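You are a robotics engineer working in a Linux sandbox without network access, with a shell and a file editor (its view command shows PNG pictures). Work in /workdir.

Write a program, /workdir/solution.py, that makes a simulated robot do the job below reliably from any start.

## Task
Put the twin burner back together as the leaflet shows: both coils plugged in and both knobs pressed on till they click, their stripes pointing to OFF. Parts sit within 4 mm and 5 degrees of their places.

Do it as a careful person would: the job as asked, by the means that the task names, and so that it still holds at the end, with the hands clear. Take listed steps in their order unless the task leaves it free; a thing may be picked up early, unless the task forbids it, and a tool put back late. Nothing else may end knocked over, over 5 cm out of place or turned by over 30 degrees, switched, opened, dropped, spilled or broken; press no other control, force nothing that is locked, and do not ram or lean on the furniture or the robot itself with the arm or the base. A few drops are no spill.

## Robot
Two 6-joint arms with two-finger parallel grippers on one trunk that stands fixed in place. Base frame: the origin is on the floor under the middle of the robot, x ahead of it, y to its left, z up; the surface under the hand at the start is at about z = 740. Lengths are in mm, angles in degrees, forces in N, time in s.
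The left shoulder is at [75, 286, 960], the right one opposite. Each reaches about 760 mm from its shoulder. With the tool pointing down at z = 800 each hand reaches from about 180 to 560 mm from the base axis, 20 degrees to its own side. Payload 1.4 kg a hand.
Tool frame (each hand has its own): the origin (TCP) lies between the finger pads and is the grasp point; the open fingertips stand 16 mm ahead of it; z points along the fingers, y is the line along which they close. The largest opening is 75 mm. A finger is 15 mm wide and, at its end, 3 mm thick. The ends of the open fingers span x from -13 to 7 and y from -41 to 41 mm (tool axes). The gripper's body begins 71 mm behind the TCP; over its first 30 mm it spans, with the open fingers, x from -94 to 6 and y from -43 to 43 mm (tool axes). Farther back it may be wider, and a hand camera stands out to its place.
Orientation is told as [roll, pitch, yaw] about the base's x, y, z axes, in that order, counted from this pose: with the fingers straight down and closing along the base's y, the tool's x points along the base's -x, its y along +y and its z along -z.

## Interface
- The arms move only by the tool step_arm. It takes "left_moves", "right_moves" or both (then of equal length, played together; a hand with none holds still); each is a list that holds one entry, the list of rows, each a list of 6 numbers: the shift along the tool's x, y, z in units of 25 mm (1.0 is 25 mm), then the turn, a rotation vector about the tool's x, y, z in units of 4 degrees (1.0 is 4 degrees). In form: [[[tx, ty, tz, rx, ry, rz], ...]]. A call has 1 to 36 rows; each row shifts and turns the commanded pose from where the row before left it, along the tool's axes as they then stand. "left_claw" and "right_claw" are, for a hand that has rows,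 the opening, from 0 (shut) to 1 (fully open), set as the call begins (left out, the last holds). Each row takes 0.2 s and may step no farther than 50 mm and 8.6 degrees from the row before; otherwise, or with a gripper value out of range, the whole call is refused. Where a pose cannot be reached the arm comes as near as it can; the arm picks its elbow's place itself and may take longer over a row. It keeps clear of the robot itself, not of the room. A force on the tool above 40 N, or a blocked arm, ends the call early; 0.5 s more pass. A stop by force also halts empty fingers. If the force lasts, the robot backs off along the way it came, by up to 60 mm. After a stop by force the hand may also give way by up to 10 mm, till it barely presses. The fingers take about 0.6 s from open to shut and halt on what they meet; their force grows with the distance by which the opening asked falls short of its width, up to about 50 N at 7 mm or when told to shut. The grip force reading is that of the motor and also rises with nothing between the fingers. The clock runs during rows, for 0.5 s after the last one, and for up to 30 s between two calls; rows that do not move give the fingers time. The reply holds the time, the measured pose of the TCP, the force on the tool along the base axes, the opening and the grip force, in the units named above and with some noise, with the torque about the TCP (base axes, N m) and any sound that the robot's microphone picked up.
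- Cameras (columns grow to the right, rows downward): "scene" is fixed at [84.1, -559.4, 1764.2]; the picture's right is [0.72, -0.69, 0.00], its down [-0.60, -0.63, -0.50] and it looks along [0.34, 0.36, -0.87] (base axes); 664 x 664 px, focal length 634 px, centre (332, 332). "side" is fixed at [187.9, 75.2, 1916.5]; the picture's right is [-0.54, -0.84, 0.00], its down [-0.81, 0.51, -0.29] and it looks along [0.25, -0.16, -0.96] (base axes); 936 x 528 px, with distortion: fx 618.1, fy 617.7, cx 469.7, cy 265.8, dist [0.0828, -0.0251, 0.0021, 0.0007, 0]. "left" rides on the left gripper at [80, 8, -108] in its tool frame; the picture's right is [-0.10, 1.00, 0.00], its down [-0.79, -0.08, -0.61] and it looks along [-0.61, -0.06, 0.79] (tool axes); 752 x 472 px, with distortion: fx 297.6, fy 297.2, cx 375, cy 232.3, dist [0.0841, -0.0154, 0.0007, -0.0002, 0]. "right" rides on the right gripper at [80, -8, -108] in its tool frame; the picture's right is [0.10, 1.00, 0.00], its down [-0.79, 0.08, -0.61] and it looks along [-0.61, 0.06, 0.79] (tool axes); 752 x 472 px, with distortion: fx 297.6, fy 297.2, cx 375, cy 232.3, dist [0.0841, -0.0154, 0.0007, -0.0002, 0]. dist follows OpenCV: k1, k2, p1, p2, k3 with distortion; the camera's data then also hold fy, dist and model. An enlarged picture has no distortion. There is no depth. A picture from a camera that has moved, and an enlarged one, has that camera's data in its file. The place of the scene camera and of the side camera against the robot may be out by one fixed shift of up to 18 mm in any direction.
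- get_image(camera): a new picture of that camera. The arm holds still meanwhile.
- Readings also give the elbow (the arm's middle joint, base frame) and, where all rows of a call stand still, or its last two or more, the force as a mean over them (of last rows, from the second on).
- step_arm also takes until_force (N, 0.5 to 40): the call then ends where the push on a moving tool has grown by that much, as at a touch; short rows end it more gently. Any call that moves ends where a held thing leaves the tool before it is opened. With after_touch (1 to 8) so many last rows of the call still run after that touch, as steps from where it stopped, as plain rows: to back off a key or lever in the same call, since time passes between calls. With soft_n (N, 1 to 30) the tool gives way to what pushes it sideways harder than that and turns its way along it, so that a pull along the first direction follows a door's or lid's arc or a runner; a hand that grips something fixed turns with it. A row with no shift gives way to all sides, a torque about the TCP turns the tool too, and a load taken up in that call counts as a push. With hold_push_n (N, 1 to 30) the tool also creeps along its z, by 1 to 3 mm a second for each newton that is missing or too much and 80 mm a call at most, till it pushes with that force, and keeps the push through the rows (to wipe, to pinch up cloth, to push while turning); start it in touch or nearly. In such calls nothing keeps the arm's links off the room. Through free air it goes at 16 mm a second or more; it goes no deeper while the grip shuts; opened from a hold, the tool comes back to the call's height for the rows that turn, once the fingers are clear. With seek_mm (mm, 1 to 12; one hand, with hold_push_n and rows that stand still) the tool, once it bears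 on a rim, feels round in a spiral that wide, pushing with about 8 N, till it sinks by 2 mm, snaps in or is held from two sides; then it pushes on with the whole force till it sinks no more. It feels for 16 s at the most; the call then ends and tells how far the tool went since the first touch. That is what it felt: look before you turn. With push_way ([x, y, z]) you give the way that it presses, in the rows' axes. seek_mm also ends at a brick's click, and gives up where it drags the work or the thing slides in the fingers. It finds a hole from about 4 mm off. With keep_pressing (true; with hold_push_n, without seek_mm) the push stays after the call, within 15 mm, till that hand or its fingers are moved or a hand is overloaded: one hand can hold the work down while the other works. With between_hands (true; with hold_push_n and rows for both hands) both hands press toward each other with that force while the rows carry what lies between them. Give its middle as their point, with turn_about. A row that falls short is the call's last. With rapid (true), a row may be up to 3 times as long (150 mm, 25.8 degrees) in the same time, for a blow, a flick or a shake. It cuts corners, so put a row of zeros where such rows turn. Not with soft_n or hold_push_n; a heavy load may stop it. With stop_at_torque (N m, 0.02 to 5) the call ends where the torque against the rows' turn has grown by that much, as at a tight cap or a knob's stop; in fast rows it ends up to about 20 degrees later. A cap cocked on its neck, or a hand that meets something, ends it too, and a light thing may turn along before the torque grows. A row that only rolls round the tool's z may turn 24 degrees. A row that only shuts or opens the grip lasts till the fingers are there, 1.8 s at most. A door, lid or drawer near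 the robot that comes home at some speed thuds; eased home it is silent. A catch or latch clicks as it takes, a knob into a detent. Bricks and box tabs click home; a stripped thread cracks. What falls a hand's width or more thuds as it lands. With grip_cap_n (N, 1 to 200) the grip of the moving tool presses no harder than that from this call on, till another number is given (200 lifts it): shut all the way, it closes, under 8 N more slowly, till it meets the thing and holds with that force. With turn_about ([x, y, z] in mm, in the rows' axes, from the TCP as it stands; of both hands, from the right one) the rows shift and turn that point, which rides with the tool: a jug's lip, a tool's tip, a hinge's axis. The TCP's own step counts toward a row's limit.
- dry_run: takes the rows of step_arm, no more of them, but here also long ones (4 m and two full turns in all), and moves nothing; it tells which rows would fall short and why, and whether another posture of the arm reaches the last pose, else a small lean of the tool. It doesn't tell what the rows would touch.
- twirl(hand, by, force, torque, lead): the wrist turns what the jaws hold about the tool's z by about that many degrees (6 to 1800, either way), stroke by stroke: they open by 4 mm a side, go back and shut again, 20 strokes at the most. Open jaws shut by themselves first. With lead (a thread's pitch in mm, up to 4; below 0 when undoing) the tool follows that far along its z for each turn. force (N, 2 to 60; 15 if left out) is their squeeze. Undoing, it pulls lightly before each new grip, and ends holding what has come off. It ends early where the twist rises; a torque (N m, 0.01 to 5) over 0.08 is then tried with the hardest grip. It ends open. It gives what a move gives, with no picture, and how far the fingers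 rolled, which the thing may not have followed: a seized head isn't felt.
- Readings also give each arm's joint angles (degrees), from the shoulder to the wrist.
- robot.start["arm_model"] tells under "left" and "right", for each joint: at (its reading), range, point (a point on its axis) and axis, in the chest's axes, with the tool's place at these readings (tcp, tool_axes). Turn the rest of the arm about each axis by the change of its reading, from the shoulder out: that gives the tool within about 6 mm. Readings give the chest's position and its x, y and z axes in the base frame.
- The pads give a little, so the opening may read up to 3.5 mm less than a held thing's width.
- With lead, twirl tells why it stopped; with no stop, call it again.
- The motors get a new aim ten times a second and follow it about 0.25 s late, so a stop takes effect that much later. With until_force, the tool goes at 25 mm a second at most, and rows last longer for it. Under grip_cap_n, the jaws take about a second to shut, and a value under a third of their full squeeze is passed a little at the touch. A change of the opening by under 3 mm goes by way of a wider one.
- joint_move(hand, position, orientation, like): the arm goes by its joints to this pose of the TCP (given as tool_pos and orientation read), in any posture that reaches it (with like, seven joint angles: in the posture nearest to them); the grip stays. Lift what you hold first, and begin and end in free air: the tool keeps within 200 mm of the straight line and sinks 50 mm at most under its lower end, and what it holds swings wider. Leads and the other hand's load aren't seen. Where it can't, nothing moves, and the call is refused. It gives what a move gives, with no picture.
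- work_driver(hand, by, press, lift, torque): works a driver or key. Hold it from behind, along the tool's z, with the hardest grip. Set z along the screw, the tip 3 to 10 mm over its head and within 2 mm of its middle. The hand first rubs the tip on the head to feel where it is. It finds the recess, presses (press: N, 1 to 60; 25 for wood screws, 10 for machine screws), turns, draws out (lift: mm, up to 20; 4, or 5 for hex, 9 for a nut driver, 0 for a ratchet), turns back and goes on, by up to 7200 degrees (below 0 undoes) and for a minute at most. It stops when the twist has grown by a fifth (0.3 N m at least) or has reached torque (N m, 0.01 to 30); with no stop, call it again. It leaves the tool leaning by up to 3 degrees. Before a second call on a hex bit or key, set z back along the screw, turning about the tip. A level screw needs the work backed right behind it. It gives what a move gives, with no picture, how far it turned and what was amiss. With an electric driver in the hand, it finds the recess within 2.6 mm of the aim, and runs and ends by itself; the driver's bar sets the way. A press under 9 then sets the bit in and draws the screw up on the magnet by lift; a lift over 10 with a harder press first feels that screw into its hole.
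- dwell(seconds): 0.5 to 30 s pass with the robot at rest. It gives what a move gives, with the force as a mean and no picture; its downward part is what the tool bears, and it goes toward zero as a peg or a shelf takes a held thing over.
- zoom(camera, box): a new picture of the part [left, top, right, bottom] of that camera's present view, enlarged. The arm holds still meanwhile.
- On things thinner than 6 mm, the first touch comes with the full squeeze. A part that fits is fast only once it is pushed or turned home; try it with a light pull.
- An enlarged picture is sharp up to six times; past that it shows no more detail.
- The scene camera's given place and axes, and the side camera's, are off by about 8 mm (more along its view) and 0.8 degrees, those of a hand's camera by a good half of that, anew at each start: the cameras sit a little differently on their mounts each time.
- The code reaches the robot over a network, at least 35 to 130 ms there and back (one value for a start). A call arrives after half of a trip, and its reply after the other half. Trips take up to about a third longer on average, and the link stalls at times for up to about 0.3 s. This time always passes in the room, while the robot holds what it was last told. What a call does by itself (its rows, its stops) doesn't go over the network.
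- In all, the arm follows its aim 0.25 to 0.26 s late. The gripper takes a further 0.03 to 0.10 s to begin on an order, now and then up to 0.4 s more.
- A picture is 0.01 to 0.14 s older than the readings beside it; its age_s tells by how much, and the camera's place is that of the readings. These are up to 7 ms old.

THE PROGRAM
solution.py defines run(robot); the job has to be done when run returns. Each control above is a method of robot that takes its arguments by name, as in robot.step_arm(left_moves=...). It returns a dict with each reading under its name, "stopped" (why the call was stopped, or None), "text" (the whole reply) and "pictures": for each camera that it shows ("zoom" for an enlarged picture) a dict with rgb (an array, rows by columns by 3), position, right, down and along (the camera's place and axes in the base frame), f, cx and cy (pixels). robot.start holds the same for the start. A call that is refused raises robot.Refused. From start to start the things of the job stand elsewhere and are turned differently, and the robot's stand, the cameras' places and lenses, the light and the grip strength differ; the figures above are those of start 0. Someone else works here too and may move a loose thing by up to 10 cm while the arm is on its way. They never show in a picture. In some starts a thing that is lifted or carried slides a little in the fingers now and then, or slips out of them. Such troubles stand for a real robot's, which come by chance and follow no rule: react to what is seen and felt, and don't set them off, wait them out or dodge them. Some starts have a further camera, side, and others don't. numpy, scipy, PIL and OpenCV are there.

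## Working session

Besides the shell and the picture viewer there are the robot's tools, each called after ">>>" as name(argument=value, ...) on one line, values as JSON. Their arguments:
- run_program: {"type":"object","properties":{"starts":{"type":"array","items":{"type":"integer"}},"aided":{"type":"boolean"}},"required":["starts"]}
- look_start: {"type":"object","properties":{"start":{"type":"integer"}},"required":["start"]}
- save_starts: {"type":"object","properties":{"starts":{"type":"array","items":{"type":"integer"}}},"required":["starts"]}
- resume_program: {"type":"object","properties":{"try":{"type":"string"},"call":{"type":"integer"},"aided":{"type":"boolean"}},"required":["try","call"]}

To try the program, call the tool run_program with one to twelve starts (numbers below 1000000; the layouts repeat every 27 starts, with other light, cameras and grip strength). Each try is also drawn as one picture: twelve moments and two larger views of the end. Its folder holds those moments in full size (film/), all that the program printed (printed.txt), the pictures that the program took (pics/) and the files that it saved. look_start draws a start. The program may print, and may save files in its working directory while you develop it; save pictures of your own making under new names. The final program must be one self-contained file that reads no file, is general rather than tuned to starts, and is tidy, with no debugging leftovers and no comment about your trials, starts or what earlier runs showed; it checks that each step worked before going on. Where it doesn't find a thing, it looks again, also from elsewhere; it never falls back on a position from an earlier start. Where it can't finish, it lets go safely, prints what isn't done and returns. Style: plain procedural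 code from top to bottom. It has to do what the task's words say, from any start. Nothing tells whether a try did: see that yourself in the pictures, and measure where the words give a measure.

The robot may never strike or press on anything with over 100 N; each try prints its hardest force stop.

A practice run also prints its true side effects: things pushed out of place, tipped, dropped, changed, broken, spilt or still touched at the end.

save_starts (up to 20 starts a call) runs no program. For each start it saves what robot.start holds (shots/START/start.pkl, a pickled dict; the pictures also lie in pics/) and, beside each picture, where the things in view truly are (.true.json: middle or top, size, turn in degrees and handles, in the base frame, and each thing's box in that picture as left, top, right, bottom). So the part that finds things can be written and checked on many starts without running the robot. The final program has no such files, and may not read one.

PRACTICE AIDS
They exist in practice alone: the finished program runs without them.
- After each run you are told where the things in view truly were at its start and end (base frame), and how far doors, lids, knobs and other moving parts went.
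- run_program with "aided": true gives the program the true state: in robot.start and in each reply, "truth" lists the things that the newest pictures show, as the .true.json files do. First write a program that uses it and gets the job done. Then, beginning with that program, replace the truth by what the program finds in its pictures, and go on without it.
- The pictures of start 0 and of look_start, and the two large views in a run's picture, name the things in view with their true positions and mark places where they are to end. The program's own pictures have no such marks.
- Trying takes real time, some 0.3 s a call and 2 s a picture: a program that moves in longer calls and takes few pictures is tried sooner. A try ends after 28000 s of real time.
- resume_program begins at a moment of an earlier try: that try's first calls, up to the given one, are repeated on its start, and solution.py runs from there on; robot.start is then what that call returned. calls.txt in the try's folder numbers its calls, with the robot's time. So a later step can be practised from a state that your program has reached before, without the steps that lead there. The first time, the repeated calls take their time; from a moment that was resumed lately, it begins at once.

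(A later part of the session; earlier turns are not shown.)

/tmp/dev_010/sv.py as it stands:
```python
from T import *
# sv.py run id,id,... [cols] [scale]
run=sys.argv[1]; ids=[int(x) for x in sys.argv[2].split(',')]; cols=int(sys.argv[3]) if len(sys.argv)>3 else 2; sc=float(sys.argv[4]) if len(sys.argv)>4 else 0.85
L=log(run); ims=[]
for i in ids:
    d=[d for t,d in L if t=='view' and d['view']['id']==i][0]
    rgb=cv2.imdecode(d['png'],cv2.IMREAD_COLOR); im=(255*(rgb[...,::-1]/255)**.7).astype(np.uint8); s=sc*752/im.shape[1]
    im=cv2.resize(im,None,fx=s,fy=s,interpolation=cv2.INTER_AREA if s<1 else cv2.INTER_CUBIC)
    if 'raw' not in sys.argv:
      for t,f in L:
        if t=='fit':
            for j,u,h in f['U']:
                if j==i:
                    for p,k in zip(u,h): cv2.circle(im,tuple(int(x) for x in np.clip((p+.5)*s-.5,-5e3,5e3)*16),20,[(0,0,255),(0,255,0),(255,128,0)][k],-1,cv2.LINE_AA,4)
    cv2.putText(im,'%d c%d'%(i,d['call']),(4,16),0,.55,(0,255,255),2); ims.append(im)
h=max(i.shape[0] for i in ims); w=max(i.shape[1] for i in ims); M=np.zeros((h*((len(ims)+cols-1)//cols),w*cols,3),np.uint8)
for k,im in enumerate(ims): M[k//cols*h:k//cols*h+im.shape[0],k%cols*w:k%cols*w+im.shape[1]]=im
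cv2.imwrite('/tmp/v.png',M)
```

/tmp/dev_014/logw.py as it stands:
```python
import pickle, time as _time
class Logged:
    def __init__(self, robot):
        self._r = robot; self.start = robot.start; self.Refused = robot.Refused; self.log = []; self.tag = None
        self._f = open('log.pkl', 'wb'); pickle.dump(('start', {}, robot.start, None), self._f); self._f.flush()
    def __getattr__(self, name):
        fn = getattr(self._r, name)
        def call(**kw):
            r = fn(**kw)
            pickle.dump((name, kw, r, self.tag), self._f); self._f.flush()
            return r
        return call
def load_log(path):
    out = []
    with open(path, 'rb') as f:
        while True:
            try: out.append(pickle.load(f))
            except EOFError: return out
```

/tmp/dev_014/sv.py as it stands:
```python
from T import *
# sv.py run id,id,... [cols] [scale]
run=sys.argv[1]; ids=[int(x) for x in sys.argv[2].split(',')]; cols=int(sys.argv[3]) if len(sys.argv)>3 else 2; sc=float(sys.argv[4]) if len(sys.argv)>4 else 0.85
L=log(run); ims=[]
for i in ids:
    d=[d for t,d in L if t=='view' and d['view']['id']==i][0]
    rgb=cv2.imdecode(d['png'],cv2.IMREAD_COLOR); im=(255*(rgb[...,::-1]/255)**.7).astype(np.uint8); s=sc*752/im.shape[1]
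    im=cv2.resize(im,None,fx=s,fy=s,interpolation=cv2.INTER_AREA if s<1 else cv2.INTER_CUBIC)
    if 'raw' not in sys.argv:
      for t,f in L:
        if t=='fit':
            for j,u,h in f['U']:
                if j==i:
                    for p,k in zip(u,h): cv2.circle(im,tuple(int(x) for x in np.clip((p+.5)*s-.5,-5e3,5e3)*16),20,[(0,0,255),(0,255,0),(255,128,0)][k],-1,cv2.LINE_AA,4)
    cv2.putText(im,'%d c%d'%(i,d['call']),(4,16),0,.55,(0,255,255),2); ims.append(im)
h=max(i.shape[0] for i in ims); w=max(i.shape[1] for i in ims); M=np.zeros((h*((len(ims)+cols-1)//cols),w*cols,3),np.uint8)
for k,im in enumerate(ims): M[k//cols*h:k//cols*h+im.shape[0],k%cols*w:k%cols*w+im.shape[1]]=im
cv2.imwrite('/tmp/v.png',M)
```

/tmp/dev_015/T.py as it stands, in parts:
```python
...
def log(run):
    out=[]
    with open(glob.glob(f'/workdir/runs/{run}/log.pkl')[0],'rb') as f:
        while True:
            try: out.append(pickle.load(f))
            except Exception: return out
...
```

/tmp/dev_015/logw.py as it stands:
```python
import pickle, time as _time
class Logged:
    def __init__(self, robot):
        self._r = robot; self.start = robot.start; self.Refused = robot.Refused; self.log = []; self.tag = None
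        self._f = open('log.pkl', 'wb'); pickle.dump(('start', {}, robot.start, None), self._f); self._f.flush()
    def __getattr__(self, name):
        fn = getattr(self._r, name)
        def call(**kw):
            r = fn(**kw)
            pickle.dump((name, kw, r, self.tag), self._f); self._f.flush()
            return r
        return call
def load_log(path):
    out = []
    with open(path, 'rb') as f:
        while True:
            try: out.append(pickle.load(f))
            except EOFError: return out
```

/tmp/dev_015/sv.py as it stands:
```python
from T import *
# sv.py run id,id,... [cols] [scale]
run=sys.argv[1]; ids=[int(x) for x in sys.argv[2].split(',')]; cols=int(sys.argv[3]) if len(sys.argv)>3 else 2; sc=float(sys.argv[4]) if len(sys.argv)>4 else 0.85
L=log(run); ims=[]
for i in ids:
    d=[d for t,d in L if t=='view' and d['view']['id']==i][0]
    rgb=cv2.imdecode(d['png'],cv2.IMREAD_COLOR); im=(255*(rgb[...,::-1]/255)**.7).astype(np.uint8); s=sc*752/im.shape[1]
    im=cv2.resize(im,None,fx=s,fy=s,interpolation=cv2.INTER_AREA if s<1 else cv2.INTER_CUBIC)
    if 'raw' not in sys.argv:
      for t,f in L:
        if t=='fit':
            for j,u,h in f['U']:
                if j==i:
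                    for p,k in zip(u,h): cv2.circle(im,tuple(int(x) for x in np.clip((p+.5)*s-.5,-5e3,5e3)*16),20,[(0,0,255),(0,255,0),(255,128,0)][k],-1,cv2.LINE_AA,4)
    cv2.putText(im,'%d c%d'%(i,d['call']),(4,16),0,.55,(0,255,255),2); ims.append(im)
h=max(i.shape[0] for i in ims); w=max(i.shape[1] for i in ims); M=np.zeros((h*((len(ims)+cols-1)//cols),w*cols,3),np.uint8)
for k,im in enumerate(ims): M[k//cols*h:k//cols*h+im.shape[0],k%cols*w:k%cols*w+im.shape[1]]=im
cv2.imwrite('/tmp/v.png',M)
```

View /workdir/runs/019_start6/film.png

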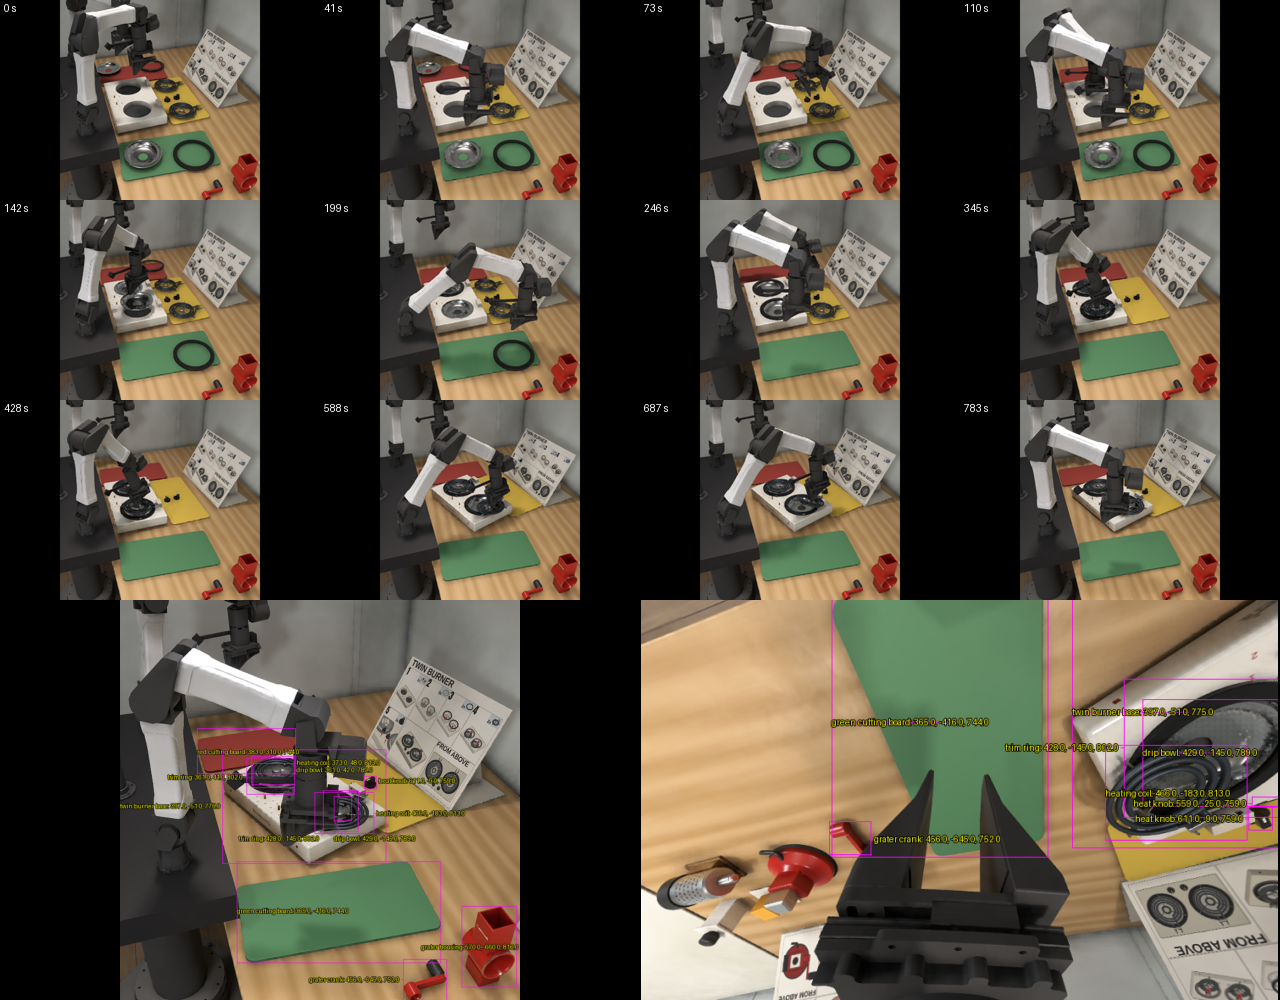

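```bash
cd /workdir/dev; ./py tl.py 019_start6 0 430 | grep "MSG\|STATE\|stopped\|heard" | grep -v "MSG hold" | cut -c1-170 | sed -n '1,400p' | awk 'NR>18' | head -150
```

```text
173 MSG off [-17.3   0.7   6.6   0.   -0.2  -0.1] miss 0.9
178 MSG off [-16.2   2.1   2.1   0.6  -0.3  -0.2] miss 1.7
184 MSG off [-16.5  -0.1   0.3   0.    0.1  -0.4] miss 1.0
184 MSG push [-16.5  -0.1   0.3   0.    0.1  -0.4] trail [-0.5  0.8  0.7 -1.5  1.3  0.9] [ 0.2 -1.   3.4]
185 MSG push [-13.9  -0.4   0.6  -0.    0.1  -0.4] trail [-0.6  1.  -1.4 -1.1  0.7 -0.7] [-6.   5.6 -0.2]
186 MSG push [-10.3   0.    0.4  -0.1  -0.    0.1] trail [-0.5  1.1 -1.5 -0.5  0.7 -0.8] [-6.8  5.5 -0.1]
187 MSG push [-7.9 -0.6  0.5  0.2  0.2 -0.1] trail [-0.8  1.1 -1.3 -0.3  0.1 -0.9] [-7.1  5.6  0.2]
188 MSG push [-4.2  0.6  0.3  0.   0.   0.1] trail [-0.7  1.2 -1.5 -1.8 -0.2 -0.9] [-6.4  5.  -0. ]
189 MSG push [-1.8  0.4 -0.1 -0.1  0.2 -0.2] trail [-0.7  1.4 -1.7 -0.7 -0.1 -0.8] [-7.6  5.9  0.5]
190     {} w 25.1 F [-9.1, 6.05, 0.2]  ['heard: snap']
190 MSG pushed coil [-1.4  1.3  0.2  0.5  0.6 -0.2] True 6
196 MSG inspect coil 1 0.8 [-0.5 -0.3 -0.3 -0.1  0.5 -0.2]
196 STATE n5 [308.22 -28.26 798.03] 2.7043213709972793
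208 MSG pick off coil [ 0.1  0.4  0.2  0.2 -0.1 -0.2] q [15.8 56.1 71.3 39.5 90.5  0. ]
219 MSG off [-20.2  -0.4   5.2   0.    0.1  -0.7] miss 2.6
223 MSG off [-18.4   1.    1.8  -0.1   0.    1.3] miss 3.7
229 MSG off [-16.5   0.7   2.   -0.1  -0.6  -0.2] miss 1.0
232 MSG off [-16.   -0.9   1.1  -0.2   0.1   0.6] miss 0.8
232 MSG push [-16.   -0.9   1.1  -0.2   0.1   0.6] trail [-0.3  0.9 -1.   0.5 -0.6 -0.6] [-5.1 -1.7 -0.7]
233 MSG push [-13.3  -1.3   0.9   0.    0.   -0. ] trail [-0.2  1.2 -1.2 -2.   0.1  0.9] [-7.9 -3.2  0.8]
234 MSG push [-9.8 -0.2  0.9 -0.1 -0.1  0. ] trail [-0.3  1.3 -1.2 -1.7  0.  -0.9] [-7.7 -2.7  1.2]
235 MSG push [-6.8  0.2  0.7 -0.   0.1  0. ] trail [-0.4  1.4 -1.1 -2.2 -0.7 -1. ] [-8.6 -3.   3. ]
236 MSG push [-3.7 -0.4  0.8 -0.1  0.1 -0.2] trail [-0.4  1.5 -1.1 -2.8 -0.1 -1.2] [-8.6 -3.5  2.9]
237 MSG push [-2.3  0.   0.7  0.1  0.3 -0.2] trail [-0.6  1.7 -1.2 -3.1 -0.3 -1.5] [-9.9 -3.   3.3]
238 MSG push [-2.1 -0.7  0.9 -0.2  0.7 -0.2] trail [-0.7  1.9 -1.1 -4.1  1.3 -1.7] [-11.1  -3.6   5. ]
239 MSG push [-2.1 -0.9  0.8 -0.2  0.7 -0.2] trail [-0.7  2.  -0.1 -4.8  1.7 -2. ] [-7.3  0.6  7.6]
240 MSG push [-2.  -0.8  0.8 -0.2  0.7 -0.2] trail [-0.8  2.2 -0.3 -5.5  1.8 -2.2] [-9.5 -0.8  8.2]
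241 MSG push [-1.9 -0.8  0.8 -0.2  0.7 -0.1] trail [-0.9  2.3 -0.2 -6.3  2.  -2.4] [-9.9 -0.1  9.4]
242 MSG push [-1.8 -0.8  0.8 -0.2  0.7 -0.1] trail [-1.   2.5 -0.1 -7.   2.1 -2.6] [-10.8  -0.8  10.9]
243 MSG push [-1.7 -0.7  0.8 -0.1  0.8 -0. ] trail [-1.   2.6 -0.1 -7.8  2.4 -2.7] [-11.9  -0.4  11.4]
244 MSG push [-1.5 -0.6  0.5 -0.1  0.8 -0. ] trail [-0.9  2.7  0.  -8.5  2.6 -2.8] [-12.3  -1.4  13.5]
245 MSG push [-1.5 -0.5  0.5 -0.1  0.8 -0. ] trail [-1.   2.8 -0.  -9.2  2.8 -3. ] [-12.2  -0.9  14.2]
246 MSG push [-1.4 -0.5  0.5 -0.1  0.8  0.1] trail [-1.   2.9  0.1 -9.9  3.1 -3. ] [-13.6  -1.7  15. ]
247 MSG push [-1.3 -0.5  0.5 -0.   0.8  0.1] trail [ -1.1   3.1   0.1 -10.5   3.4  -2.6] [-12.2  -0.6  15.6]
248 MSG pushed coil [-1.1 -0.4  0.5 -0.   0.8  0.1] False 16
255 MSG off [-20.1  -3.    7.3  -0.2   0.   -0.3] miss 3.6
258 MSG off [-20.2  -0.7   8.1   0.4   0.1   0.9] miss 1.4
261 MSG off [-17.5   0.8   3.1  -0.    0.1   1.5] miss 3.9
264 MSG off [-18.8   0.    3.1  -0.2   0.4   0.3] miss 0.9
268 MSG off [-16.6   0.6   1.4   0.    0.4   0.2] miss 1.1
268 MSG push [-16.6   0.6   1.4   0.    0.4   0.2] trail [-0.2  0.9  0.7  0.2 -0.7 -0.7] [-0.8  0.8  1.4]
269 MSG push [-14.1   0.7   1.4  -0.1   0.1   0.1] trail [-0.6  1.  -0.9 -2.7  1.2 -0.9] [-7.2 -2.5  2. ]
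270 MSG push [-13.3   1.2   1.3   0.2   0.4   0.1] trail [-0.8  1.4 -1.  -3.1 -0.5 -1.1] [-9.  -1.5  3.2]
271 MSG push [-10.1   0.7   1.2   0.1   0.2   0.5] trail [-0.8  1.4 -0.8 -3.3  1.8 -0.6] [-8.5 -1.8  4.2]
272 MSG push [-4.9  1.1  1.3  0.2 -0.1 -0.1] trail [-0.8  1.4 -0.5 -3.4  1.8  0.2] [-7.9 -1.5  3.5]
273 MSG push [-2.   0.7  0.9  0.2  0.   0.2] trail [-0.9  1.7 -0.8 -2.6  0.5 -0.7] [-8.3 -0.8  4.2]
274 MSG push [-1.8  0.5  0.9  0.1  0.4  0.2] trail [-1.1  2.1 -1.  -2.3  2.1 -0.9] [-11.2  -1.5   5.4]
275 MSG push [-1.4  0.3  0.8  0.1  1.   0.1] trail [-1.1  2.  -0.7 -4.8  2.7 -0.9] [-12.6  -1.4   6.9]
276 MSG push [-1.4  0.1  0.7  0.1  0.9  0. ] trail [-1.   1.5  0.9 -5.5  3.1 -0.8] [-3.8  5.   9.6]
277 MSG push [-1.3  0.1  0.7  0.1  0.9  0.1] trail [-1.   2.2  0.8 -6.2  3.4 -1. ] [-6.6  2.2 11.6]
278 MSG push [-1.2  0.1  0.6  0.1  0.9  0.1] trail [-1.1  2.2  0.9 -6.9  3.8 -0.7] [-5.8  3.4 12.4]
279 MSG push [-1.1  0.2  0.6  0.1  0.9  0. ] trail [-1.1  2.3  0.9 -7.6  4.2 -0.9] [-5.5  2.4 13. ]
280 MSG push [-0.9  0.1  0.6  0.1  0.8  0.1] trail [-1.2  2.5  0.8 -8.2  4.5 -1.3] [-7.5  3.1 13.5]
281 MSG push [-0.6  0.2  0.8  0.1  0.8  0. ] trail [-1.3  2.6  0.6 -8.9  4.9 -1.1] [-9.9  2.5 14.3]
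282 MSG push [-0.4  0.1  0.8  0.1  0.8  0.1] trail [-1.4  2.8  0.7 -9.5  5.2 -1.5] [-8.7  3.5 15.6]
283 MSG push [-0.3  0.2  0.8  0.1  0.8  0. ] trail [ -1.4   2.9   0.5 -10.2   5.6  -1.4] [-9.8  3.4 16.6]
284 MSG pushed coil [-0.2  0.2  0.7  0.1  0.8  0.1] False 16
290 MSG off [-18.5  -0.5   2.2  -0.3   0.7   0.8] miss 6.1
293 MSG off [-18.8   0.2   8.5   0.7   0.2   1. ] miss 1.2
296 MSG off [-17.5   1.4   3.1   0.1   0.    0.3] miss 0.8
300 MSG off [-15.4   1.9   1.6  -0.2  -0.2  -0. ] miss 1.3
300 MSG push [-15.4   1.9   1.6  -0.2  -0.2  -0. ] trail [-0.2  0.8 -0.8 -2.4 -0.8 -1. ] [-6.6 -3.4 -0.6]
301 MSG push [-12.4   1.1   0.9   0.    0.1   0.2] trail [-0.5  1.  -0.9 -2.4 -0.7 -0.9] [-7.3 -2.7  0.2]
302 MSG push [-9.2  0.7  0.9  0.  -0.   0.3] trail [-0.6  1.2 -1.  -2.5  0.2 -0.8] [-7.6 -1.7  0.7]
303 MSG push [-6.2  0.5  1.   0.1 -0.   0.4] trail [-0.7  1.4 -1.1 -2.1  0.  -0.6] [-8.  -1.7  1.4]
304 MSG push [-2.9  0.3  1.  -0.  -0.   0. ] trail [-0.8  1.6 -1.1 -1.9  0.6 -0.5] [-9.1 -2.5  2.3]
305 MSG push [-3.   0.7  1.   0.2  0.7  0.3] trail [-0.9  1.9 -1.2 -3.3  0.  -0.7] [-10.6  -2.2   3.5]
306 MSG push [-2.4  0.6  0.9  0.2  0.7  0.1] trail [-1.   2.  -0.9 -3.9  2.3 -0.2] [-10.8  -2.1   4.8]
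307 MSG push [-2.2  0.6  0.8  0.1  0.7  0.2] trail [-1.1  2.1 -0.6 -4.6  2.6 -0.9] [-11.7  -1.    6.2]
308 MSG push [-2.1  0.4  0.7  0.1  0.8  0.2] trail [-1.2  2.3  0.  -5.2  3.  -0.7] [-9.   1.8  8.5]
309 MSG push [-2.   0.5  0.7  0.1  0.8  0.1] trail [-1.4  2.4 -0.1 -5.8  3.3 -0.6] [-10.    0.4   8.6]
310 MSG push [-2.   0.2  0.6  0.1  0.8  0.1] trail [-1.5  2.5 -0.  -6.4  3.6 -1.2] [-11.1   0.3  10.6]
311 MSG push [-1.8  0.2  0.6  0.1  0.8  0.1] trail [-1.5  2.7 -0.1 -7.   3.9 -1.1] [-13.2   0.   10.6]
312 MSG push [-1.7  0.3  0.5  0.1  0.8  0.2] trail [-1.6  2.8 -0.2 -7.5  4.3 -1.1] [-13.4   1.   11.6]
313 MSG push [-1.5  0.5  0.5  0.2  0.8  0.1] trail [-1.5  2.9 -0.5 -8.1  4.7 -0.4] [-13.5  -0.   12.2]
314 MSG push [-1.3  0.5  0.4  0.2  0.8  0.1] trail [-1.7  3.  -0.3 -8.6  5.1 -1.2] [-14.8  -0.4  13.5]
315 MSG push [-1.2  0.4  0.4  0.1  0.9  0.2] trail [-1.8  3.  -0.3 -9.3  5.5 -1.1] [-16.1  -0.9  14.5]
316 MSG pushed coil [-1.1  0.3  0.4  0.1  0.9  0.1] False 16
322 MSG off [-19.5  -1.    8.3   0.3   6.5  -0.9] miss 12.1
326 MSG off [-18.8  -0.    8.8   0.2  -1.4  -0.8] miss 3.8
329 MSG off [-19.4   0.3   7.9   1.4  -0.    0.1] miss 1.7
333 MSG off [-16.5  -2.5   1.6   0.   -0.2  -0.4] miss 2.4
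336 MSG off [-15.3  -1.2   2.6   0.3  -0.4  -0.7] miss 1.4
342 MSG off [-16.1  -0.6   1.7  -0.    0.2   0. ] miss 0.8
342 MSG push [-16.1  -0.6   1.7  -0.    0.2   0. ] trail [ 0.2  0.9 -0.9 -2.3  1.3 -1.1] [-3.2 -3.5 -0.7]
343 MSG push [-13.9  -0.5   0.2  -0.    0.1   0.1] trail [-0.4  1.2 -1.5 -2.6  0.1 -1.1] [-6.4 -3.9  0.4]
344 MSG push [-13.5  -0.3   0.4  -0.3   0.6   0.1] trail [-0.7  1.3 -1.3 -3.5 -0.1 -1.3] [-9.9 -5.1  2.3]
345 MSG push [-13.1  -0.6   0.3  -0.3   0.6   0.1] trail [-0.8  1.5 -0.5 -4.1  1.  -1.4] [-8.1 -2.7  4. ]
346 MSG push [-12.4  -0.3   0.4  -0.2   0.6   0. ] trail [-1.   1.6 -0.8 -4.7  1.  -1.6] [-10.   -3.5   4.3]
347 MSG push [-5.5 -2.1  0.2 -0.1 -0.1 -0.3] trail [-0.3  1.4 -0.7 -4.4  1.3 -1.2] [-8.1 -3.   4.2]
348 MSG push [-2.6 -1.9  0.  -0.   0.1 -0.4] trail [-0.3  1.7 -1.5 -2.9 -0.6 -1.5] [-9.3 -5.   2.8]
349 MSG push [-2.5 -1.6  0.1 -0.1  0.8 -0.2] trail [-0.3  1.9 -1.5 -5.3 -0.3 -1.7] [-11.8  -4.7   4.5]
350 MSG push [-2.9 -0.8  0.2 -0.3  0.7  0.1] trail [-0.   2.1 -1.6 -6.1  1.9 -1.8] [-11.5  -7.    6.1]
351 MSG push [-2.  -2.2  0.2 -0.3  0.7 -0.2] trail [-0.4  2.2 -0.8 -6.8  2.  -1.7] [-10.2  -4.2   8.2]
352 MSG push [-2.  -1.8  0.3 -0.4  0.9 -0.1] trail [-0.1  2.3 -1.4 -7.8  1.7 -2. ] [-11.9  -5.7   8.2]
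353 MSG push [-1.9 -2.1  0.1 -0.5  0.9 -0.1] trail [-0.2  2.3  0.3 -8.7  2.1 -2.2] [-7.1 -1.6 13. ]
354 MSG push [-1.9 -1.9  0.1 -0.4  0.9 -0. ] trail [-0.2  2.1  0.3 -9.5  1.7 -2.2] [-7.5 -1.3 12. ]
355 MSG push [-1.8 -1.8  0.1 -0.4  0.9 -0. ] trail [ -0.2   2.4   0.2 -10.3   2.4  -1.9] [-8.7 -3.2 12.9]
356 MSG push [-1.7 -1.8  0.1 -0.4  0.9  0.1] trail [ -0.2   2.4   0.3 -11.1   2.5  -2. ] [-8.1 -1.7 14. ]
357 MSG push [-1.5 -1.7  0.  -0.4  0.8 -0. ] trail [ -0.3   2.6   0.2 -11.9   2.6  -1.6] [-8.1 -1.1 15.5]
358 MSG pushed coil [-1.2 -1.4 -0.3 -0.4  0.8  0.4] False 16
364 MSG off [-18.4   0.4   6.2   0.5  -0.6   0.9] miss 2.5
367 MSG off [-17.9   1.2   1.8  -0.2   0.4   0.6] miss 2.5
370 MSG off [-16.6   0.7   2.   -0.    0.   -0.5] miss 0.5
378 MSG off [-15.8   0.3   0.7   0.4  -0.3   0.1] miss 1.8
385 MSG off [-15.9   0.    0.6   0.3  -0.2   0.3] miss 1.7
392 MSG off [-16.   -0.1   0.7   0.3  -0.    0.4] miss 1.4
392 MSG push [-16.   -0.1   0.7   0.3  -0.    0.4] trail [-0.3  1.1  0.7  0.4  1.5  1. ] [-1.2 -0.7  3.2]
393 MSG push [-14.8   0.4   1.1  -0.    0.4   0.3] trail [-0.6  1.2 -1.1 -0.4  1.7 -0.2] [-8.3 -2.7  0.3]
394 MSG push [-10.4   1.8   0.8   0.2   0.1   0.3] trail [-0.6  1.  -0.8 -3.   1.9 -0.5] [-7.6 -2.3  1. ]
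395 MSG push [-5.3  1.8  0.5  0.2 -0.4  0.5] trail [-0.7  1.1 -1.  -2.4  1.7 -0.5] [-7.3 -1.9  0.6]
396 MSG push [-4.   1.2  0.5  0.2  0.4  0.4] trail [-0.9  1.4 -1.1 -0.3  0.4 -0.5] [-8.1 -2.   0.6]
397 MSG push [-3.   1.6  0.4  0.3  0.3  0.3] trail [-1.1  1.6 -1.3 -3.   2.5 -0.4] [-9.9 -2.8  2.3]
398 MSG push [-2.9  1.6  0.4  0.3  0.7  0.2] trail [-1.3  1.7 -1.2 -3.6  3.  -0.9] [-12.2  -2.    4.2]
399 MSG push [-2.7  1.4  0.3  0.2  0.7  0.2] trail [-1.5  1.9 -0.4 -4.1  3.3 -1.1] [-8.8  1.2  5.3]
400 MSG push [-2.5  1.   0.4  0.2  0.7  0.3] trail [-1.6  2.1 -0.6 -4.5  3.8 -1.1] [-10.9   1.4   5.3]
401 MSG push [-2.3  1.   0.4  0.2  0.8  0.3] trail [-1.7  2.2 -0.9 -5.1  4.2 -0.7] [-12.5   0.7   7.5]
402 MSG push [-2.2  0.9  0.3  0.2  0.8  0.3] trail [-1.8  2.3 -0.3 -5.7  4.7 -0.6] [-13.2   0.6   9. ]
403 MSG push [-2.1  0.8  0.2  0.2  0.9  0.3] trail [-1.8  2.4  0.  -6.2  5.2 -0.5] [-11.6   2.8  10.5]
404 MSG push [-2.2  0.8  0.4  0.2  0.8  0.2] trail [-1.8  2.6 -0.1 -6.8  5.7 -0.4] [-12.5   1.3  11. ]
405 MSG push [-2.   0.8  0.4  0.2  0.8  0.3] trail [-2.   2.7 -0.3 -7.3  6.1 -1.2] [-14.    2.2  11.7]
406 MSG push [-1.8  0.8  0.4  0.2  0.8  0.2] trail [-2.1  2.8 -0.4 -7.9  6.6 -0.7] [-16.5   0.1  13.2]
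407 MSG push [-1.7  0.7  0.3  0.2  0.8  0.3] trail [-2.2  2.9 -0.2 -8.4  7.  -1.2] [-16.5   1.9  13.7]
408 MSG pushed coil [-1.5  0.8  0.3  0.2  0.8  0.2] False 16
411 MSG FAIL coil the coil did not snap in
415     {} w 25.1 F [-17.1, -2.8, -0.3]  ['heard: pop']
420     {} w 24.7 F [-8.53, 3.15, 39.59] stopped in row 36 (right hand): the force on the tool passed its limit []
420 MSG FAIL coil a move was cut short: stopped in row 36 (right hand): the force on the tool passed its limit at 42 N (the readings are from after the stop); the command
426     {} w 24.6 F [0.2, -0.3, 0.8] stopped in row 7 (right hand): the force on the tool passed its limit  []
426 MSG FAIL coil a move was cut short: stopped in row 7 (right hand): the force on the tool passed its limit at 40 N (the readings are from after the stop); the commande
```

```bash
cd /workdir/dev; cat T.py; cat > /tmp/tr.py <<'E'
import sys; sys.path.insert(0,'/workdir/dev')
from T import *
run=sys.argv[1]; a,b=int(sys.argv[2]),int(sys.argv[3]); names=sys.argv[4:]
last=None
for tag,d in log(run):
    if tag=='view' and a<=d['call']<=b and d['truth']:
        s=' | '.join('%s %s %s'%(t['name'][-4:],t['centre'],t['yaw']) for t in d['truth'] if any(n in t['name'] for n in names))
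        if s!=last: print(d['call'],d['view']['id'],d['hand'][0],s)
        last=s
E
cp /tmp/tr.py tr.py; ./py tr.py 019_start6 0 430 base coil | cut -c1-170 | awk 'NR%1==0' | head -90
```

```text
import sys, glob, pickle, json, time
sys.path.insert(0,'/workdir/dev')
for _f in sorted(glob.glob('/workdir/dev/p[0-9]_*.py')): exec(compile(open(_f).read(),_f,'exec'))
from logw import load_log
from mont import mont
np.set_printoptions(precision=2,suppress=True,linewidth=200)
def things(r, name):
    return sorted([t for t in r['truth'] if t['name'] == name], key=lambda t: -t['centre'][1])
def raw_view(p):
    return dict(make_lens(p), pose=camera_pose(p), rgb=cv2.GaussianBlur(p['rgb'].astype(np.float32),(0,0),.7), free=np.ones(p['rgb'].shape[:2],np.uint8))
def draw(view, items=(), scale=1, gamma=.6, crop=None):
    im=(255*(np.clip(view['rgb'][...,::-1],0,255)/255)**gamma).astype(np.uint8)
    im=cv2.resize(im,None,fx=scale,fy=scale,interpolation=cv2.INTER_CUBIC); U=[]
    for model,T in items:
        E=model(apply(inverse(T),view['pose'][:3,3])); u,n=edge_pixels(view,T,E); ok=is_free(view,u)
        o,s=edge_candidates(view,u,n,E[:,9],3); U.append(u[ok])
        for p,k,r in zip(u,ok,np.abs(o).min(1)):
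            cv2.circle(im,tuple(int(x) for x in np.clip((p+.5)*scale-.5,-5e3,5e3)*16),18,((0,255,0) if r<1 else (0,0,255)) if k else (255,128,0),-1,cv2.LINE_AA,4)
    if crop and U and len(np.vstack(U)):
        U=np.vstack(U)*scale; c=(U.min(0)+U.max(0))/2; h=max(np.ptp(U,axis=0)/[1.4,1])*.5*crop+8
        M=np.array([[150/h,0,210-c[0]*150/h],[0,150/h,150-c[1]*150/h]]); im=cv2.warpAffine(im,M,(420,300),flags=cv2.INTER_AREA)
    return im
def bundle(G,keys,model,D,reaches=(6,4,4,3,3,3),sig=2.):
    """D: list of dict(views,guess,spread,pose)"""
    G0=dict(G)
    for reach in reaches:
        A=np.eye(len(keys))/sig**2; b=-np.array([G[k]-G0[k] for k in keys])/sig**2
        for d in D:
            r=fit(model,d['views'],d['guess'],d['spread'],(reach,reach),start=d['pose']); d['pose']=T=r['pose']; d['share']=r['share']
            Jp=[];Jg=[];R=[];W=[]
            for v in d['views']:
                eye=apply(inverse(T),v['pose'][:3,3]); E=model(eye); u,n=edge_pixels(v,T,E)
                o,s=edge_candidates(v,u,n,E[:,9],reach); w=np.minimum(s/8,1)/(1+(o/max(.7,reach*.3))**2)**2; k=w.argmax(1); ar=np.arange(len(k))
                Jp.append(np.stack([np.sum(n*(project(v,apply(nudged(T,e,T[:3,3]),E[:,:3]))-u),1)/.01 for e in .01*np.eye(6)],1)); c=[]
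                for kk in keys:
                    G[kk]+=.002; E2=model(eye); G[kk]-=.002
                    j=np.sum(n*(project(v,apply(T,E2[:,:3]))-u),1)/.002 if len(E2)==len(E) else np.zeros(len(E))
                    c.append(np.where(np.abs(j)<30,j,0))
                Jg.append(np.stack(c,1)); R.append(np.where(s[ar,k]>0,o[ar,k],0)); W.append(w[ar,k]*is_free(v,u)*.5)
            Jp=np.vstack(Jp);Jg=np.vstack(Jg);R=np.concatenate(R);W=np.concatenate(W); pr=np.diag(1/np.array(d['spread'],float)**2)
            App=Jp.T@(Jp*W[:,None])+pr; Apg=Jp.T@(Jg*W[:,None]); bp=Jp.T@(W*R)-pr@gap(d['guess'],T); K=np.linalg.solve(App,Apg).T
            A+=Jg.T@(Jg*W[:,None])-K@Apg; b+=Jg.T@(W*R)-K@bp
        for k,e in zip(keys,np.linalg.solve(A,b)): G[k]+=e
    print('shares',np.array([d['share'] for d in D]))
    print(', '.join('%s=%.2f(%.2f)'%(k,G[k],s) for k,s in zip(keys,np.sqrt(np.diag(np.linalg.inv(A))))))
def log(run):
    out=[]
    with open(glob.glob(f'/workdir/runs/{run}/log.pkl')[0],'rb') as f:
        while True:
            try: out.append(pickle.load(f))
            except Exception: return out
def logged_view(d):
    rgb=cv2.imdecode(d['png'],cv2.IMREAD_COLOR)
    v=dict(d['view'],rgb=cv2.GaussianBlur(rgb.astype(np.float32),(0,0),.7),free=np.ones(rgb.shape[:2],np.uint8))
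    return without(v,v['tool'],gripper_solids(d['width']))
def scatter(pts,xr,yr,title='',size=300,grid=.5):
    im=np.full((size,size,3),255,np.uint8); X=lambda x:int((x-xr[0])/(xr[1]-xr[0])*size); Y=lambda y:int(size-(y-yr[0])/(yr[1]-yr[0])*size)
    for g in np.arange(-40,40)*grid:
        c=(0,0,0) if abs(g)<1e-9 else (215,215,215); cv2.line(im,(X(g),0),(X(g),size),c); cv2.line(im,(0,Y(g)),(size,Y(g)),c)
    for x,y,c in pts: cv2.circle(im,(X(x),Y(y)),2,dict(r=(0,0,255),b=(255,0,0),g=(0,160,0))[c],-1)
    cv2.putText(im,title,(3,14),0,.45,(0,0,0)); cv2.rectangle(im,(0,0),(size-1,size-1),(0,0,0)); return im
NAME=dict(coil='heating coil',knob='heat knob',ring='trim ring',bowl='drip bowl')
def true_poses(truth,kind,B=None):
    """true poses, carried into the frame in which the base stands at B"""
    G=np.eye(4)
    if B is not None:
        t=[t for t in truth if t['name']=='twin burner base'][0]; G=B@inverse(frame(spin(t['yaw']+90),[t['centre'][0],t['centre'][1],DECK])@frame(p=[1,0,0]))
    out=[]
    for t in truth:
        if t['name']==NAME[kind]:
            R=spin(t['yaw']+90*(kind in('coil','knob'))); out.append(G@frame(R,np.array(t['centre'])-R@[16*(kind=='coil'),0,dict(coil=7.5,knob=11,ring=4,bowl=11.5)[kind]]))
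    return out
4 1 l base [307.0, -40.0, 775.0] -90.0 | coil [546.0, 87.0, 755.0] -90.0 | coil [546.0, -167.0, 755.0] -90.0
163 60 l base [307.0, -40.0, 775.0] -90.0 | coil [546.0, 88.0, 770.0] -90.0 | coil [546.0, -167.0, 755.0] -90.0
166 61 l base [307.0, -40.0, 775.0] -90.0 | coil [305.0, 54.0, 844.0] -90.0 | coil [546.0, -167.0, 755.0] -90.0
168 62 l base [307.0, -40.0, 775.0] -90.0 | coil [306.0, 55.0, 829.0] -90.0 | coil [546.0, -167.0, 755.0] -90.0
172 63 l base [307.0, -40.0, 775.0] -90.0 | coil [305.0, 61.0, 820.0] -90.0 | coil [546.0, -167.0, 755.0] -90.0
177 65 l base [307.0, -40.0, 775.0] -90.0 | coil [307.0, 62.0, 816.0] -90.0 | coil [546.0, -167.0, 755.0] -90.0
183 67 l base [307.0, -40.0, 775.0] -90.0 | coil [306.0, 60.0, 814.0] -90.0 | coil [546.0, -167.0, 755.0] -90.0
195 69 l base [307.0, -40.0, 775.0] -90.0 | coil [322.0, 60.0, 814.0] -90.0 | coil [546.0, -167.0, 755.0] -90.0
211 76 r base [307.0, -40.0, 775.0] -90.0 | coil [322.0, 60.0, 814.0] -90.0 | coil [549.0, -166.0, 775.0] -89.0
214 77 r base [307.0, -40.0, 775.0] -90.0 | coil [322.0, 60.0, 814.0] -90.0 | coil [302.0, -145.0, 848.0] -100.0
216 78 r base [307.0, -40.0, 775.0] -90.0 | coil [322.0, 60.0, 814.0] -90.0 | coil [303.0, -143.0, 829.0] -100.0
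218 79 r base [307.0, -40.0, 775.0] -90.0 | coil [322.0, 60.0, 814.0] -90.0 | coil [304.0, -144.0, 818.0] -102.0
222 81 r base [307.0, -40.0, 775.0] -90.0 | coil [322.0, 60.0, 814.0] -90.0 | coil [305.0, -142.0, 814.0] -101.0
228 83 r base [307.0, -40.0, 775.0] -90.0 | coil [322.0, 60.0, 814.0] -90.0 | coil [307.0, -143.0, 815.0] -103.0
231 85 r base [307.0, -40.0, 775.0] -90.0 | coil [322.0, 60.0, 814.0] -90.0 | coil [308.0, -144.0, 814.0] -102.0
254 87 r base [307.0, -40.0, 775.0] -90.0 | coil [322.0, 60.0, 814.0] -90.0 | coil [304.0, -146.0, 820.0] -103.0
257 89 r base [307.0, -40.0, 775.0] -90.0 | coil [322.0, 60.0, 814.0] -90.0 | coil [304.0, -144.0, 821.0] -102.0
260 91 r base [307.0, -40.0, 775.0] -90.0 | coil [322.0, 60.0, 814.0] -90.0 | coil [306.0, -143.0, 816.0] -103.0
263 93 r base [307.0, -40.0, 775.0] -90.0 | coil [322.0, 60.0, 814.0] -90.0 | coil [305.0, -144.0, 816.0] -104.0
267 95 r base [307.0, -40.0, 775.0] -90.0 | coil [322.0, 60.0, 814.0] -90.0 | coil [307.0, -143.0, 814.0] -104.0
289 97 r base [307.0, -40.0, 775.0] -90.0 | coil [322.0, 60.0, 814.0] -90.0 | coil [306.0, -144.0, 815.0] -102.0
292 99 r base [307.0, -40.0, 775.0] -90.0 | coil [322.0, 60.0, 814.0] -90.0 | coil [305.0, -143.0, 821.0] -103.0
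295 101 r base [307.0, -40.0, 775.0] -90.0 | coil [322.0, 60.0, 814.0] -90.0 | coil [307.0, -142.0, 816.0] -104.0
299 103 r base [307.0, -40.0, 775.0] -90.0 | coil [322.0, 60.0, 814.0] -90.0 | coil [308.0, -142.0, 814.0] -104.0
321 105 r base [307.0, -40.0, 775.0] -90.0 | coil [322.0, 60.0, 814.0] -90.0 | coil [306.0, -145.0, 820.0] -104.0
325 107 r base [307.0, -40.0, 775.0] -90.0 | coil [322.0, 60.0, 814.0] -90.0 | coil [305.0, -144.0, 822.0] -103.0
328 109 r base [307.0, -40.0, 775.0] -90.0 | coil [322.0, 60.0, 814.0] -90.0 | coil [305.0, -143.0, 821.0] -102.0
332 111 r base [307.0, -40.0, 775.0] -90.0 | coil [322.0, 60.0, 814.0] -90.0 | coil [308.0, -146.0, 815.0] -103.0
335 113 r base [307.0, -40.0, 775.0] -90.0 | coil [322.0, 60.0, 814.0] -90.0 | coil [309.0, -144.0, 816.0] -103.0
341 115 r base [307.0, -40.0, 775.0] -90.0 | coil [322.0, 60.0, 814.0] -90.0 | coil [308.0, -144.0, 815.0] -102.0
363 117 r base [307.0, -40.0, 775.0] -90.0 | coil [322.0, 60.0, 814.0] -90.0 | coil [306.0, -143.0, 819.0] -103.0
366 119 r base [307.0, -40.0, 775.0] -90.0 | coil [322.0, 60.0, 814.0] -90.0 | coil [306.0, -142.0, 814.0] -104.0
369 121 r base [307.0, -40.0, 775.0] -90.0 | coil [322.0, 60.0, 814.0] -90.0 | coil [308.0, -143.0, 815.0] -105.0
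377 123 r base [307.0, -40.0, 775.0] -90.0 | coil [322.0, 60.0, 814.0] -90.0 | coil [309.0, -143.0, 814.0] -104.0
384 125 r base [307.0, -40.0, 775.0] -90.0 | coil [322.0, 60.0, 814.0] -90.0 | coil [309.0, -144.0, 813.0] -104.0
```

```bash
cd /workdir/dev; ./py tl.py 019_start6 194 232 | cut -c1-170 | grep "fit\|view\|MSG" | head -70; ./py sv.py 019_start6 77,78,85,86 2 0.9
```

```text
195   view 69 l f298
195     fit track_base 0.82 121 [308.2 -28.3 798. ] yaw 2.7 tilt 0.1 d [-1.6 -0.  -1.4 -0.   0.2 -0.4]
196   view 70 l f626
196     fit find_laid 0.85 323 [303.   72.1 806.8] yaw 2.5 tilt 0.4 d [ 0.5 -0.3 -0.3 -0.2  0.5 -0.2]
196 MSG inspect coil 1 0.8 [-0.5 -0.3 -0.3 -0.1  0.5 -0.2]
199   view 71 r f298
200   view 72 r f752
200     fit measure 0.66 245 [ 532.3 -149.8  746.3] yaw 15.4 tilt 0.9 d [ 0.9  0.2 -1.6 -0.9 -0.3 -0.6]
200     fit measure 0.63 234 [ 532.  -149.9  747. ] yaw 19.4 tilt 0.8 d [ 0.4  0.  -1.3 -0.8 -0.2 -4.6]
200     fit measure 0.61 227 [ 531.9 -149.9  747.1] yaw 21.4 tilt 0.9 d [  0.3   0.   -1.1  -0.8  -0.4 -10.6]
203   view 73 r f446
203     fit measure 0.67 217 [ 532.7 -148.   744.5] yaw 15.3 tilt 1.3 d [ 1.   0.2 -1.7 -0.2  0.9 -0.1]
205   view 74 r f467
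205     fit measure 0.57 164 [ 533.2 -146.2  744.3] yaw 15.4 tilt 1.2 d [ 0.5  1.9 -0.2  0.3  0.3  0. ]
208   view 75 r f428
208     fit measure 0.58 155 [ 533.7 -145.9  744.1] yaw 15.5 tilt 1.2 d [ 0.5  0.3 -0.2  0.   0.   0.1]
208 MSG pick off coil [ 0.1  0.4  0.2  0.2 -0.1 -0.2] q [15.8 56.1 71.3 39.5 90.5  0. ]
211   view 76 r f417
211     fit measure 0.60 149 [ 537.8 -144.8  764.1] yaw 13.8 tilt 0.7 d [ 1.3 -0.2 -0.1  0.2  0.2 -1.8]
211     fit measure 0.61 149 [ 537.8 -144.8  764.1] yaw 12.3 tilt 0.7 d [ 0.5  0.3 -1.2  0.1  0.2 -3.3]
211     fit measure 0.60 149 [ 537.7 -144.8  764.1] yaw 14.0 tilt 0.7 d [ 0.4 -0.4 -1.4 -4.5 -1.  -2.9]
211     fit measure 0.59 146 [ 537.3 -144.9  764.5] yaw 20.0 tilt 0.7 d [-0.4  1.4 -0.8  4.8  1.7  5.8]
211     fit measure 0.58 144 [ 537.8 -144.8  764.1] yaw 13.6 tilt 0.7 d [ 2.5  1.   0.7  2.1 -7.6 -2. ]
211     fit measure 0.42 98 [ 536.6 -144.9  763.6] yaw 13.9 tilt 3.2 d [ 1.7  0.3  0.6 -2.6 -6.2 -3. ]
211     fit measure 0.62 151 [ 537.7 -144.8  764.2] yaw 14.2 tilt 0.7 d [-3.5 -0.9 -5.8 -1.9  7.9 -1.4]
211     fit measure 0.45 105 [ 536.8 -145.4  763.5] yaw 15.3 tilt 3.3 d [ 2.3  1.4  1.6  5.  -4.4  1.1]
211     fit measure 0.58 144 [ 537.3 -144.9  764.5] yaw 20.0 tilt 0.7 d [-3.7 -2.  -5.5 -6.8  6.4  3.1]
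211     fit measure 0.61 153 [ 537.6 -144.8  764.2] yaw 16.1 tilt 0.7 d [-3.5  0.2 -5.2  2.7  9.2  1.8]
211     fit measure 0.29 69 [ 540.3 -153.1  764.1] yaw 8.9 tilt 11.5 d [ 0.   1.1 -1.3 -1.4 -0.9 -3.9]
211     fit measure 0.28 57 [ 533.7 -145.5  761.7] yaw 19.3 tilt 14.5 d [ 1.  -0.3  0.3 -1.5 -2.8  2.3]
211     fit measure 0.22 61 [ 534.8 -145.   763.9] yaw 15.8 tilt 12.3 d [-1.  -0.4  1.8 -1.7  2.9 -0. ]
211 MSG hold coil 0.6 2.3 [-1.2 -0.5  0.5  0.3  0.1  1.8] w 25.2
214   view 77 r f298
214     fit measure 0.79 193 [ 291.5 -131.5  842.4] yaw 2.8 tilt 0.1 d [-0.6 -0.1  0.3 -0.   0.1  0.2]
214 MSG hold coil 0.8 0.7 [ 0.5 -0.  -0.5 -0.   0.1 -0.2] w 25.2
214     fit track_base 0.80 104 [308.7 -28.1 798.4] yaw 2.5 tilt 0.0 d [ 0.5  0.1  0.4 -0.1  0.  -0.2]
216   view 78 r f298
216     fit measure 0.82 202 [ 292.3 -129.7  823.5] yaw 4.2 tilt 0.1 d [-0.3  0.   0.3 -0.   0.2  1.8]
216 MSG hold coil 0.8 1.9 [ 0.2  0.  -0.4 -0.5  0.2 -1.7] w 25.2
216     fit track_base 0.77 107 [308.5 -27.7 798.2] yaw 2.6 tilt 0.1 d [-0.2  0.5 -0.2 -0.1  0.1  0. ]
218   view 79 r f298
219   view 80 r f1502
219     fit measure 0.71 175 [ 293.3 -129.   812.8] yaw 2.2 tilt 0.2 d [-0.1 -0.   0.1 -0.1  0.1 -0.4]
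219     fit measure 0.72 177 [ 293.3 -129.   812.8] yaw 2.3 tilt 0.2 d [-0.1 -0.   0.1 -0.1  0.1 -0.3]
219     fit measure 0.50 135 [ 295.  -128.6  812.5] yaw 4.2 tilt 6.8 d [ 1.2 -0.2 -0.2  0.1  1.2  1.6]
219     fit measure 0.45 116 [ 294.5 -129.4  812.4] yaw 0.4 tilt 8.7 d [ 0.3  0.1 -0.8  0.1  0.8 -1.1]
219 MSG hold coil 0.7 0.5 [ 0.1 -0.  -0.1  0.2  0.1  0.4] w 25.2
219     fit line_up 0.65 187 [ 293.3 -129.   812.8] yaw 1.8 tilt 0.2 d [-0.2  0.3 -0.1  0.  -0.1 -0.3]
219     fit track_base 0.77 148 [309.  -27.  798.4] yaw 2.6 tilt 0.2 d [ 0.5  0.7  0.2 -0.1 -0.1  0. ]
219 MSG off [-20.2  -0.4   5.2   0.    0.1  -0.7] miss 2.6
222   view 81 r f298
223   view 82 r f1501
223     fit measure 0.74 184 [ 296.2 -128.6  809.4] yaw 3.6 tilt 0.2 d [ 0.2 -0.2  0.1 -0.   0.1  0.8]
223 MSG hold coil 0.7 0.9 [-0.2 -0.3 -0.  -0.2  0.1 -0.8] w 25.2
223     fit line_up 0.71 204 [ 296.2 -128.6  809.5] yaw 3.7 tilt 0.3 d [-0.1  0.4 -0.1 -0.1 -0.2  0.2]
223     fit track_base 0.81 150 [310.5 -28.1 798.6] yaw 2.4 tilt 0.2 d [ 1.5 -1.1  0.2 -0.  -0.1 -0.2]
223 MSG off [-18.4   1.    1.8  -0.1   0.    1.3] miss 3.7
228   view 83 r f298
229   view 84 r f1501
229     fit measure 0.74 183 [ 298.1 -129.5  809.6] yaw 2.0 tilt 0.6 d [ 0.2 -0.5  0.1  0.  -0.  -0. ]
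229 MSG hold coil 0.7 0.5 [-0.2 -0.5 -0.1 -0.  -0.   0. ] w 25.2
229     fit line_up 0.68 192 [ 298.2 -129.5  809.7] yaw 2.1 tilt 0.8 d [-0.1 -0.2 -0.3 -0.  -0.3  0.1]
229     fit track_base 0.75 142 [310.7 -28.9 798.4] yaw 2.3 tilt 0.2 d [ 0.2 -0.7 -0.2 -0.   0.  -0.1]
229 MSG off [-16.5   0.7   2.   -0.1  -0.6  -0.2] miss 1.0
231   view 85 r f298
232   view 86 r f1491
232     fit measure 0.74 181 [ 297.9 -130.6  808.3] yaw 2.9 tilt 0.5 d [-0.   0.2  0.3 -0.1  0.4  0.3]
232 MSG hold coil 0.7 0.6 [-0.1  0.2 -0.3 -0.   0.4 -0.3] w 25.2
232     fit line_up 0.70 199 [ 298.  -130.6  808.4] yaw 3.0 tilt 0.3 d [-0.2 -0.2 -0.4  0.1 -0.3  0.2]
232     fit track_base 0.79 150 [309.7 -28.3 798.2] yaw 2.4 tilt 0.1 d [-1.   0.6 -0.2  0.1  0.1  0.2]
```

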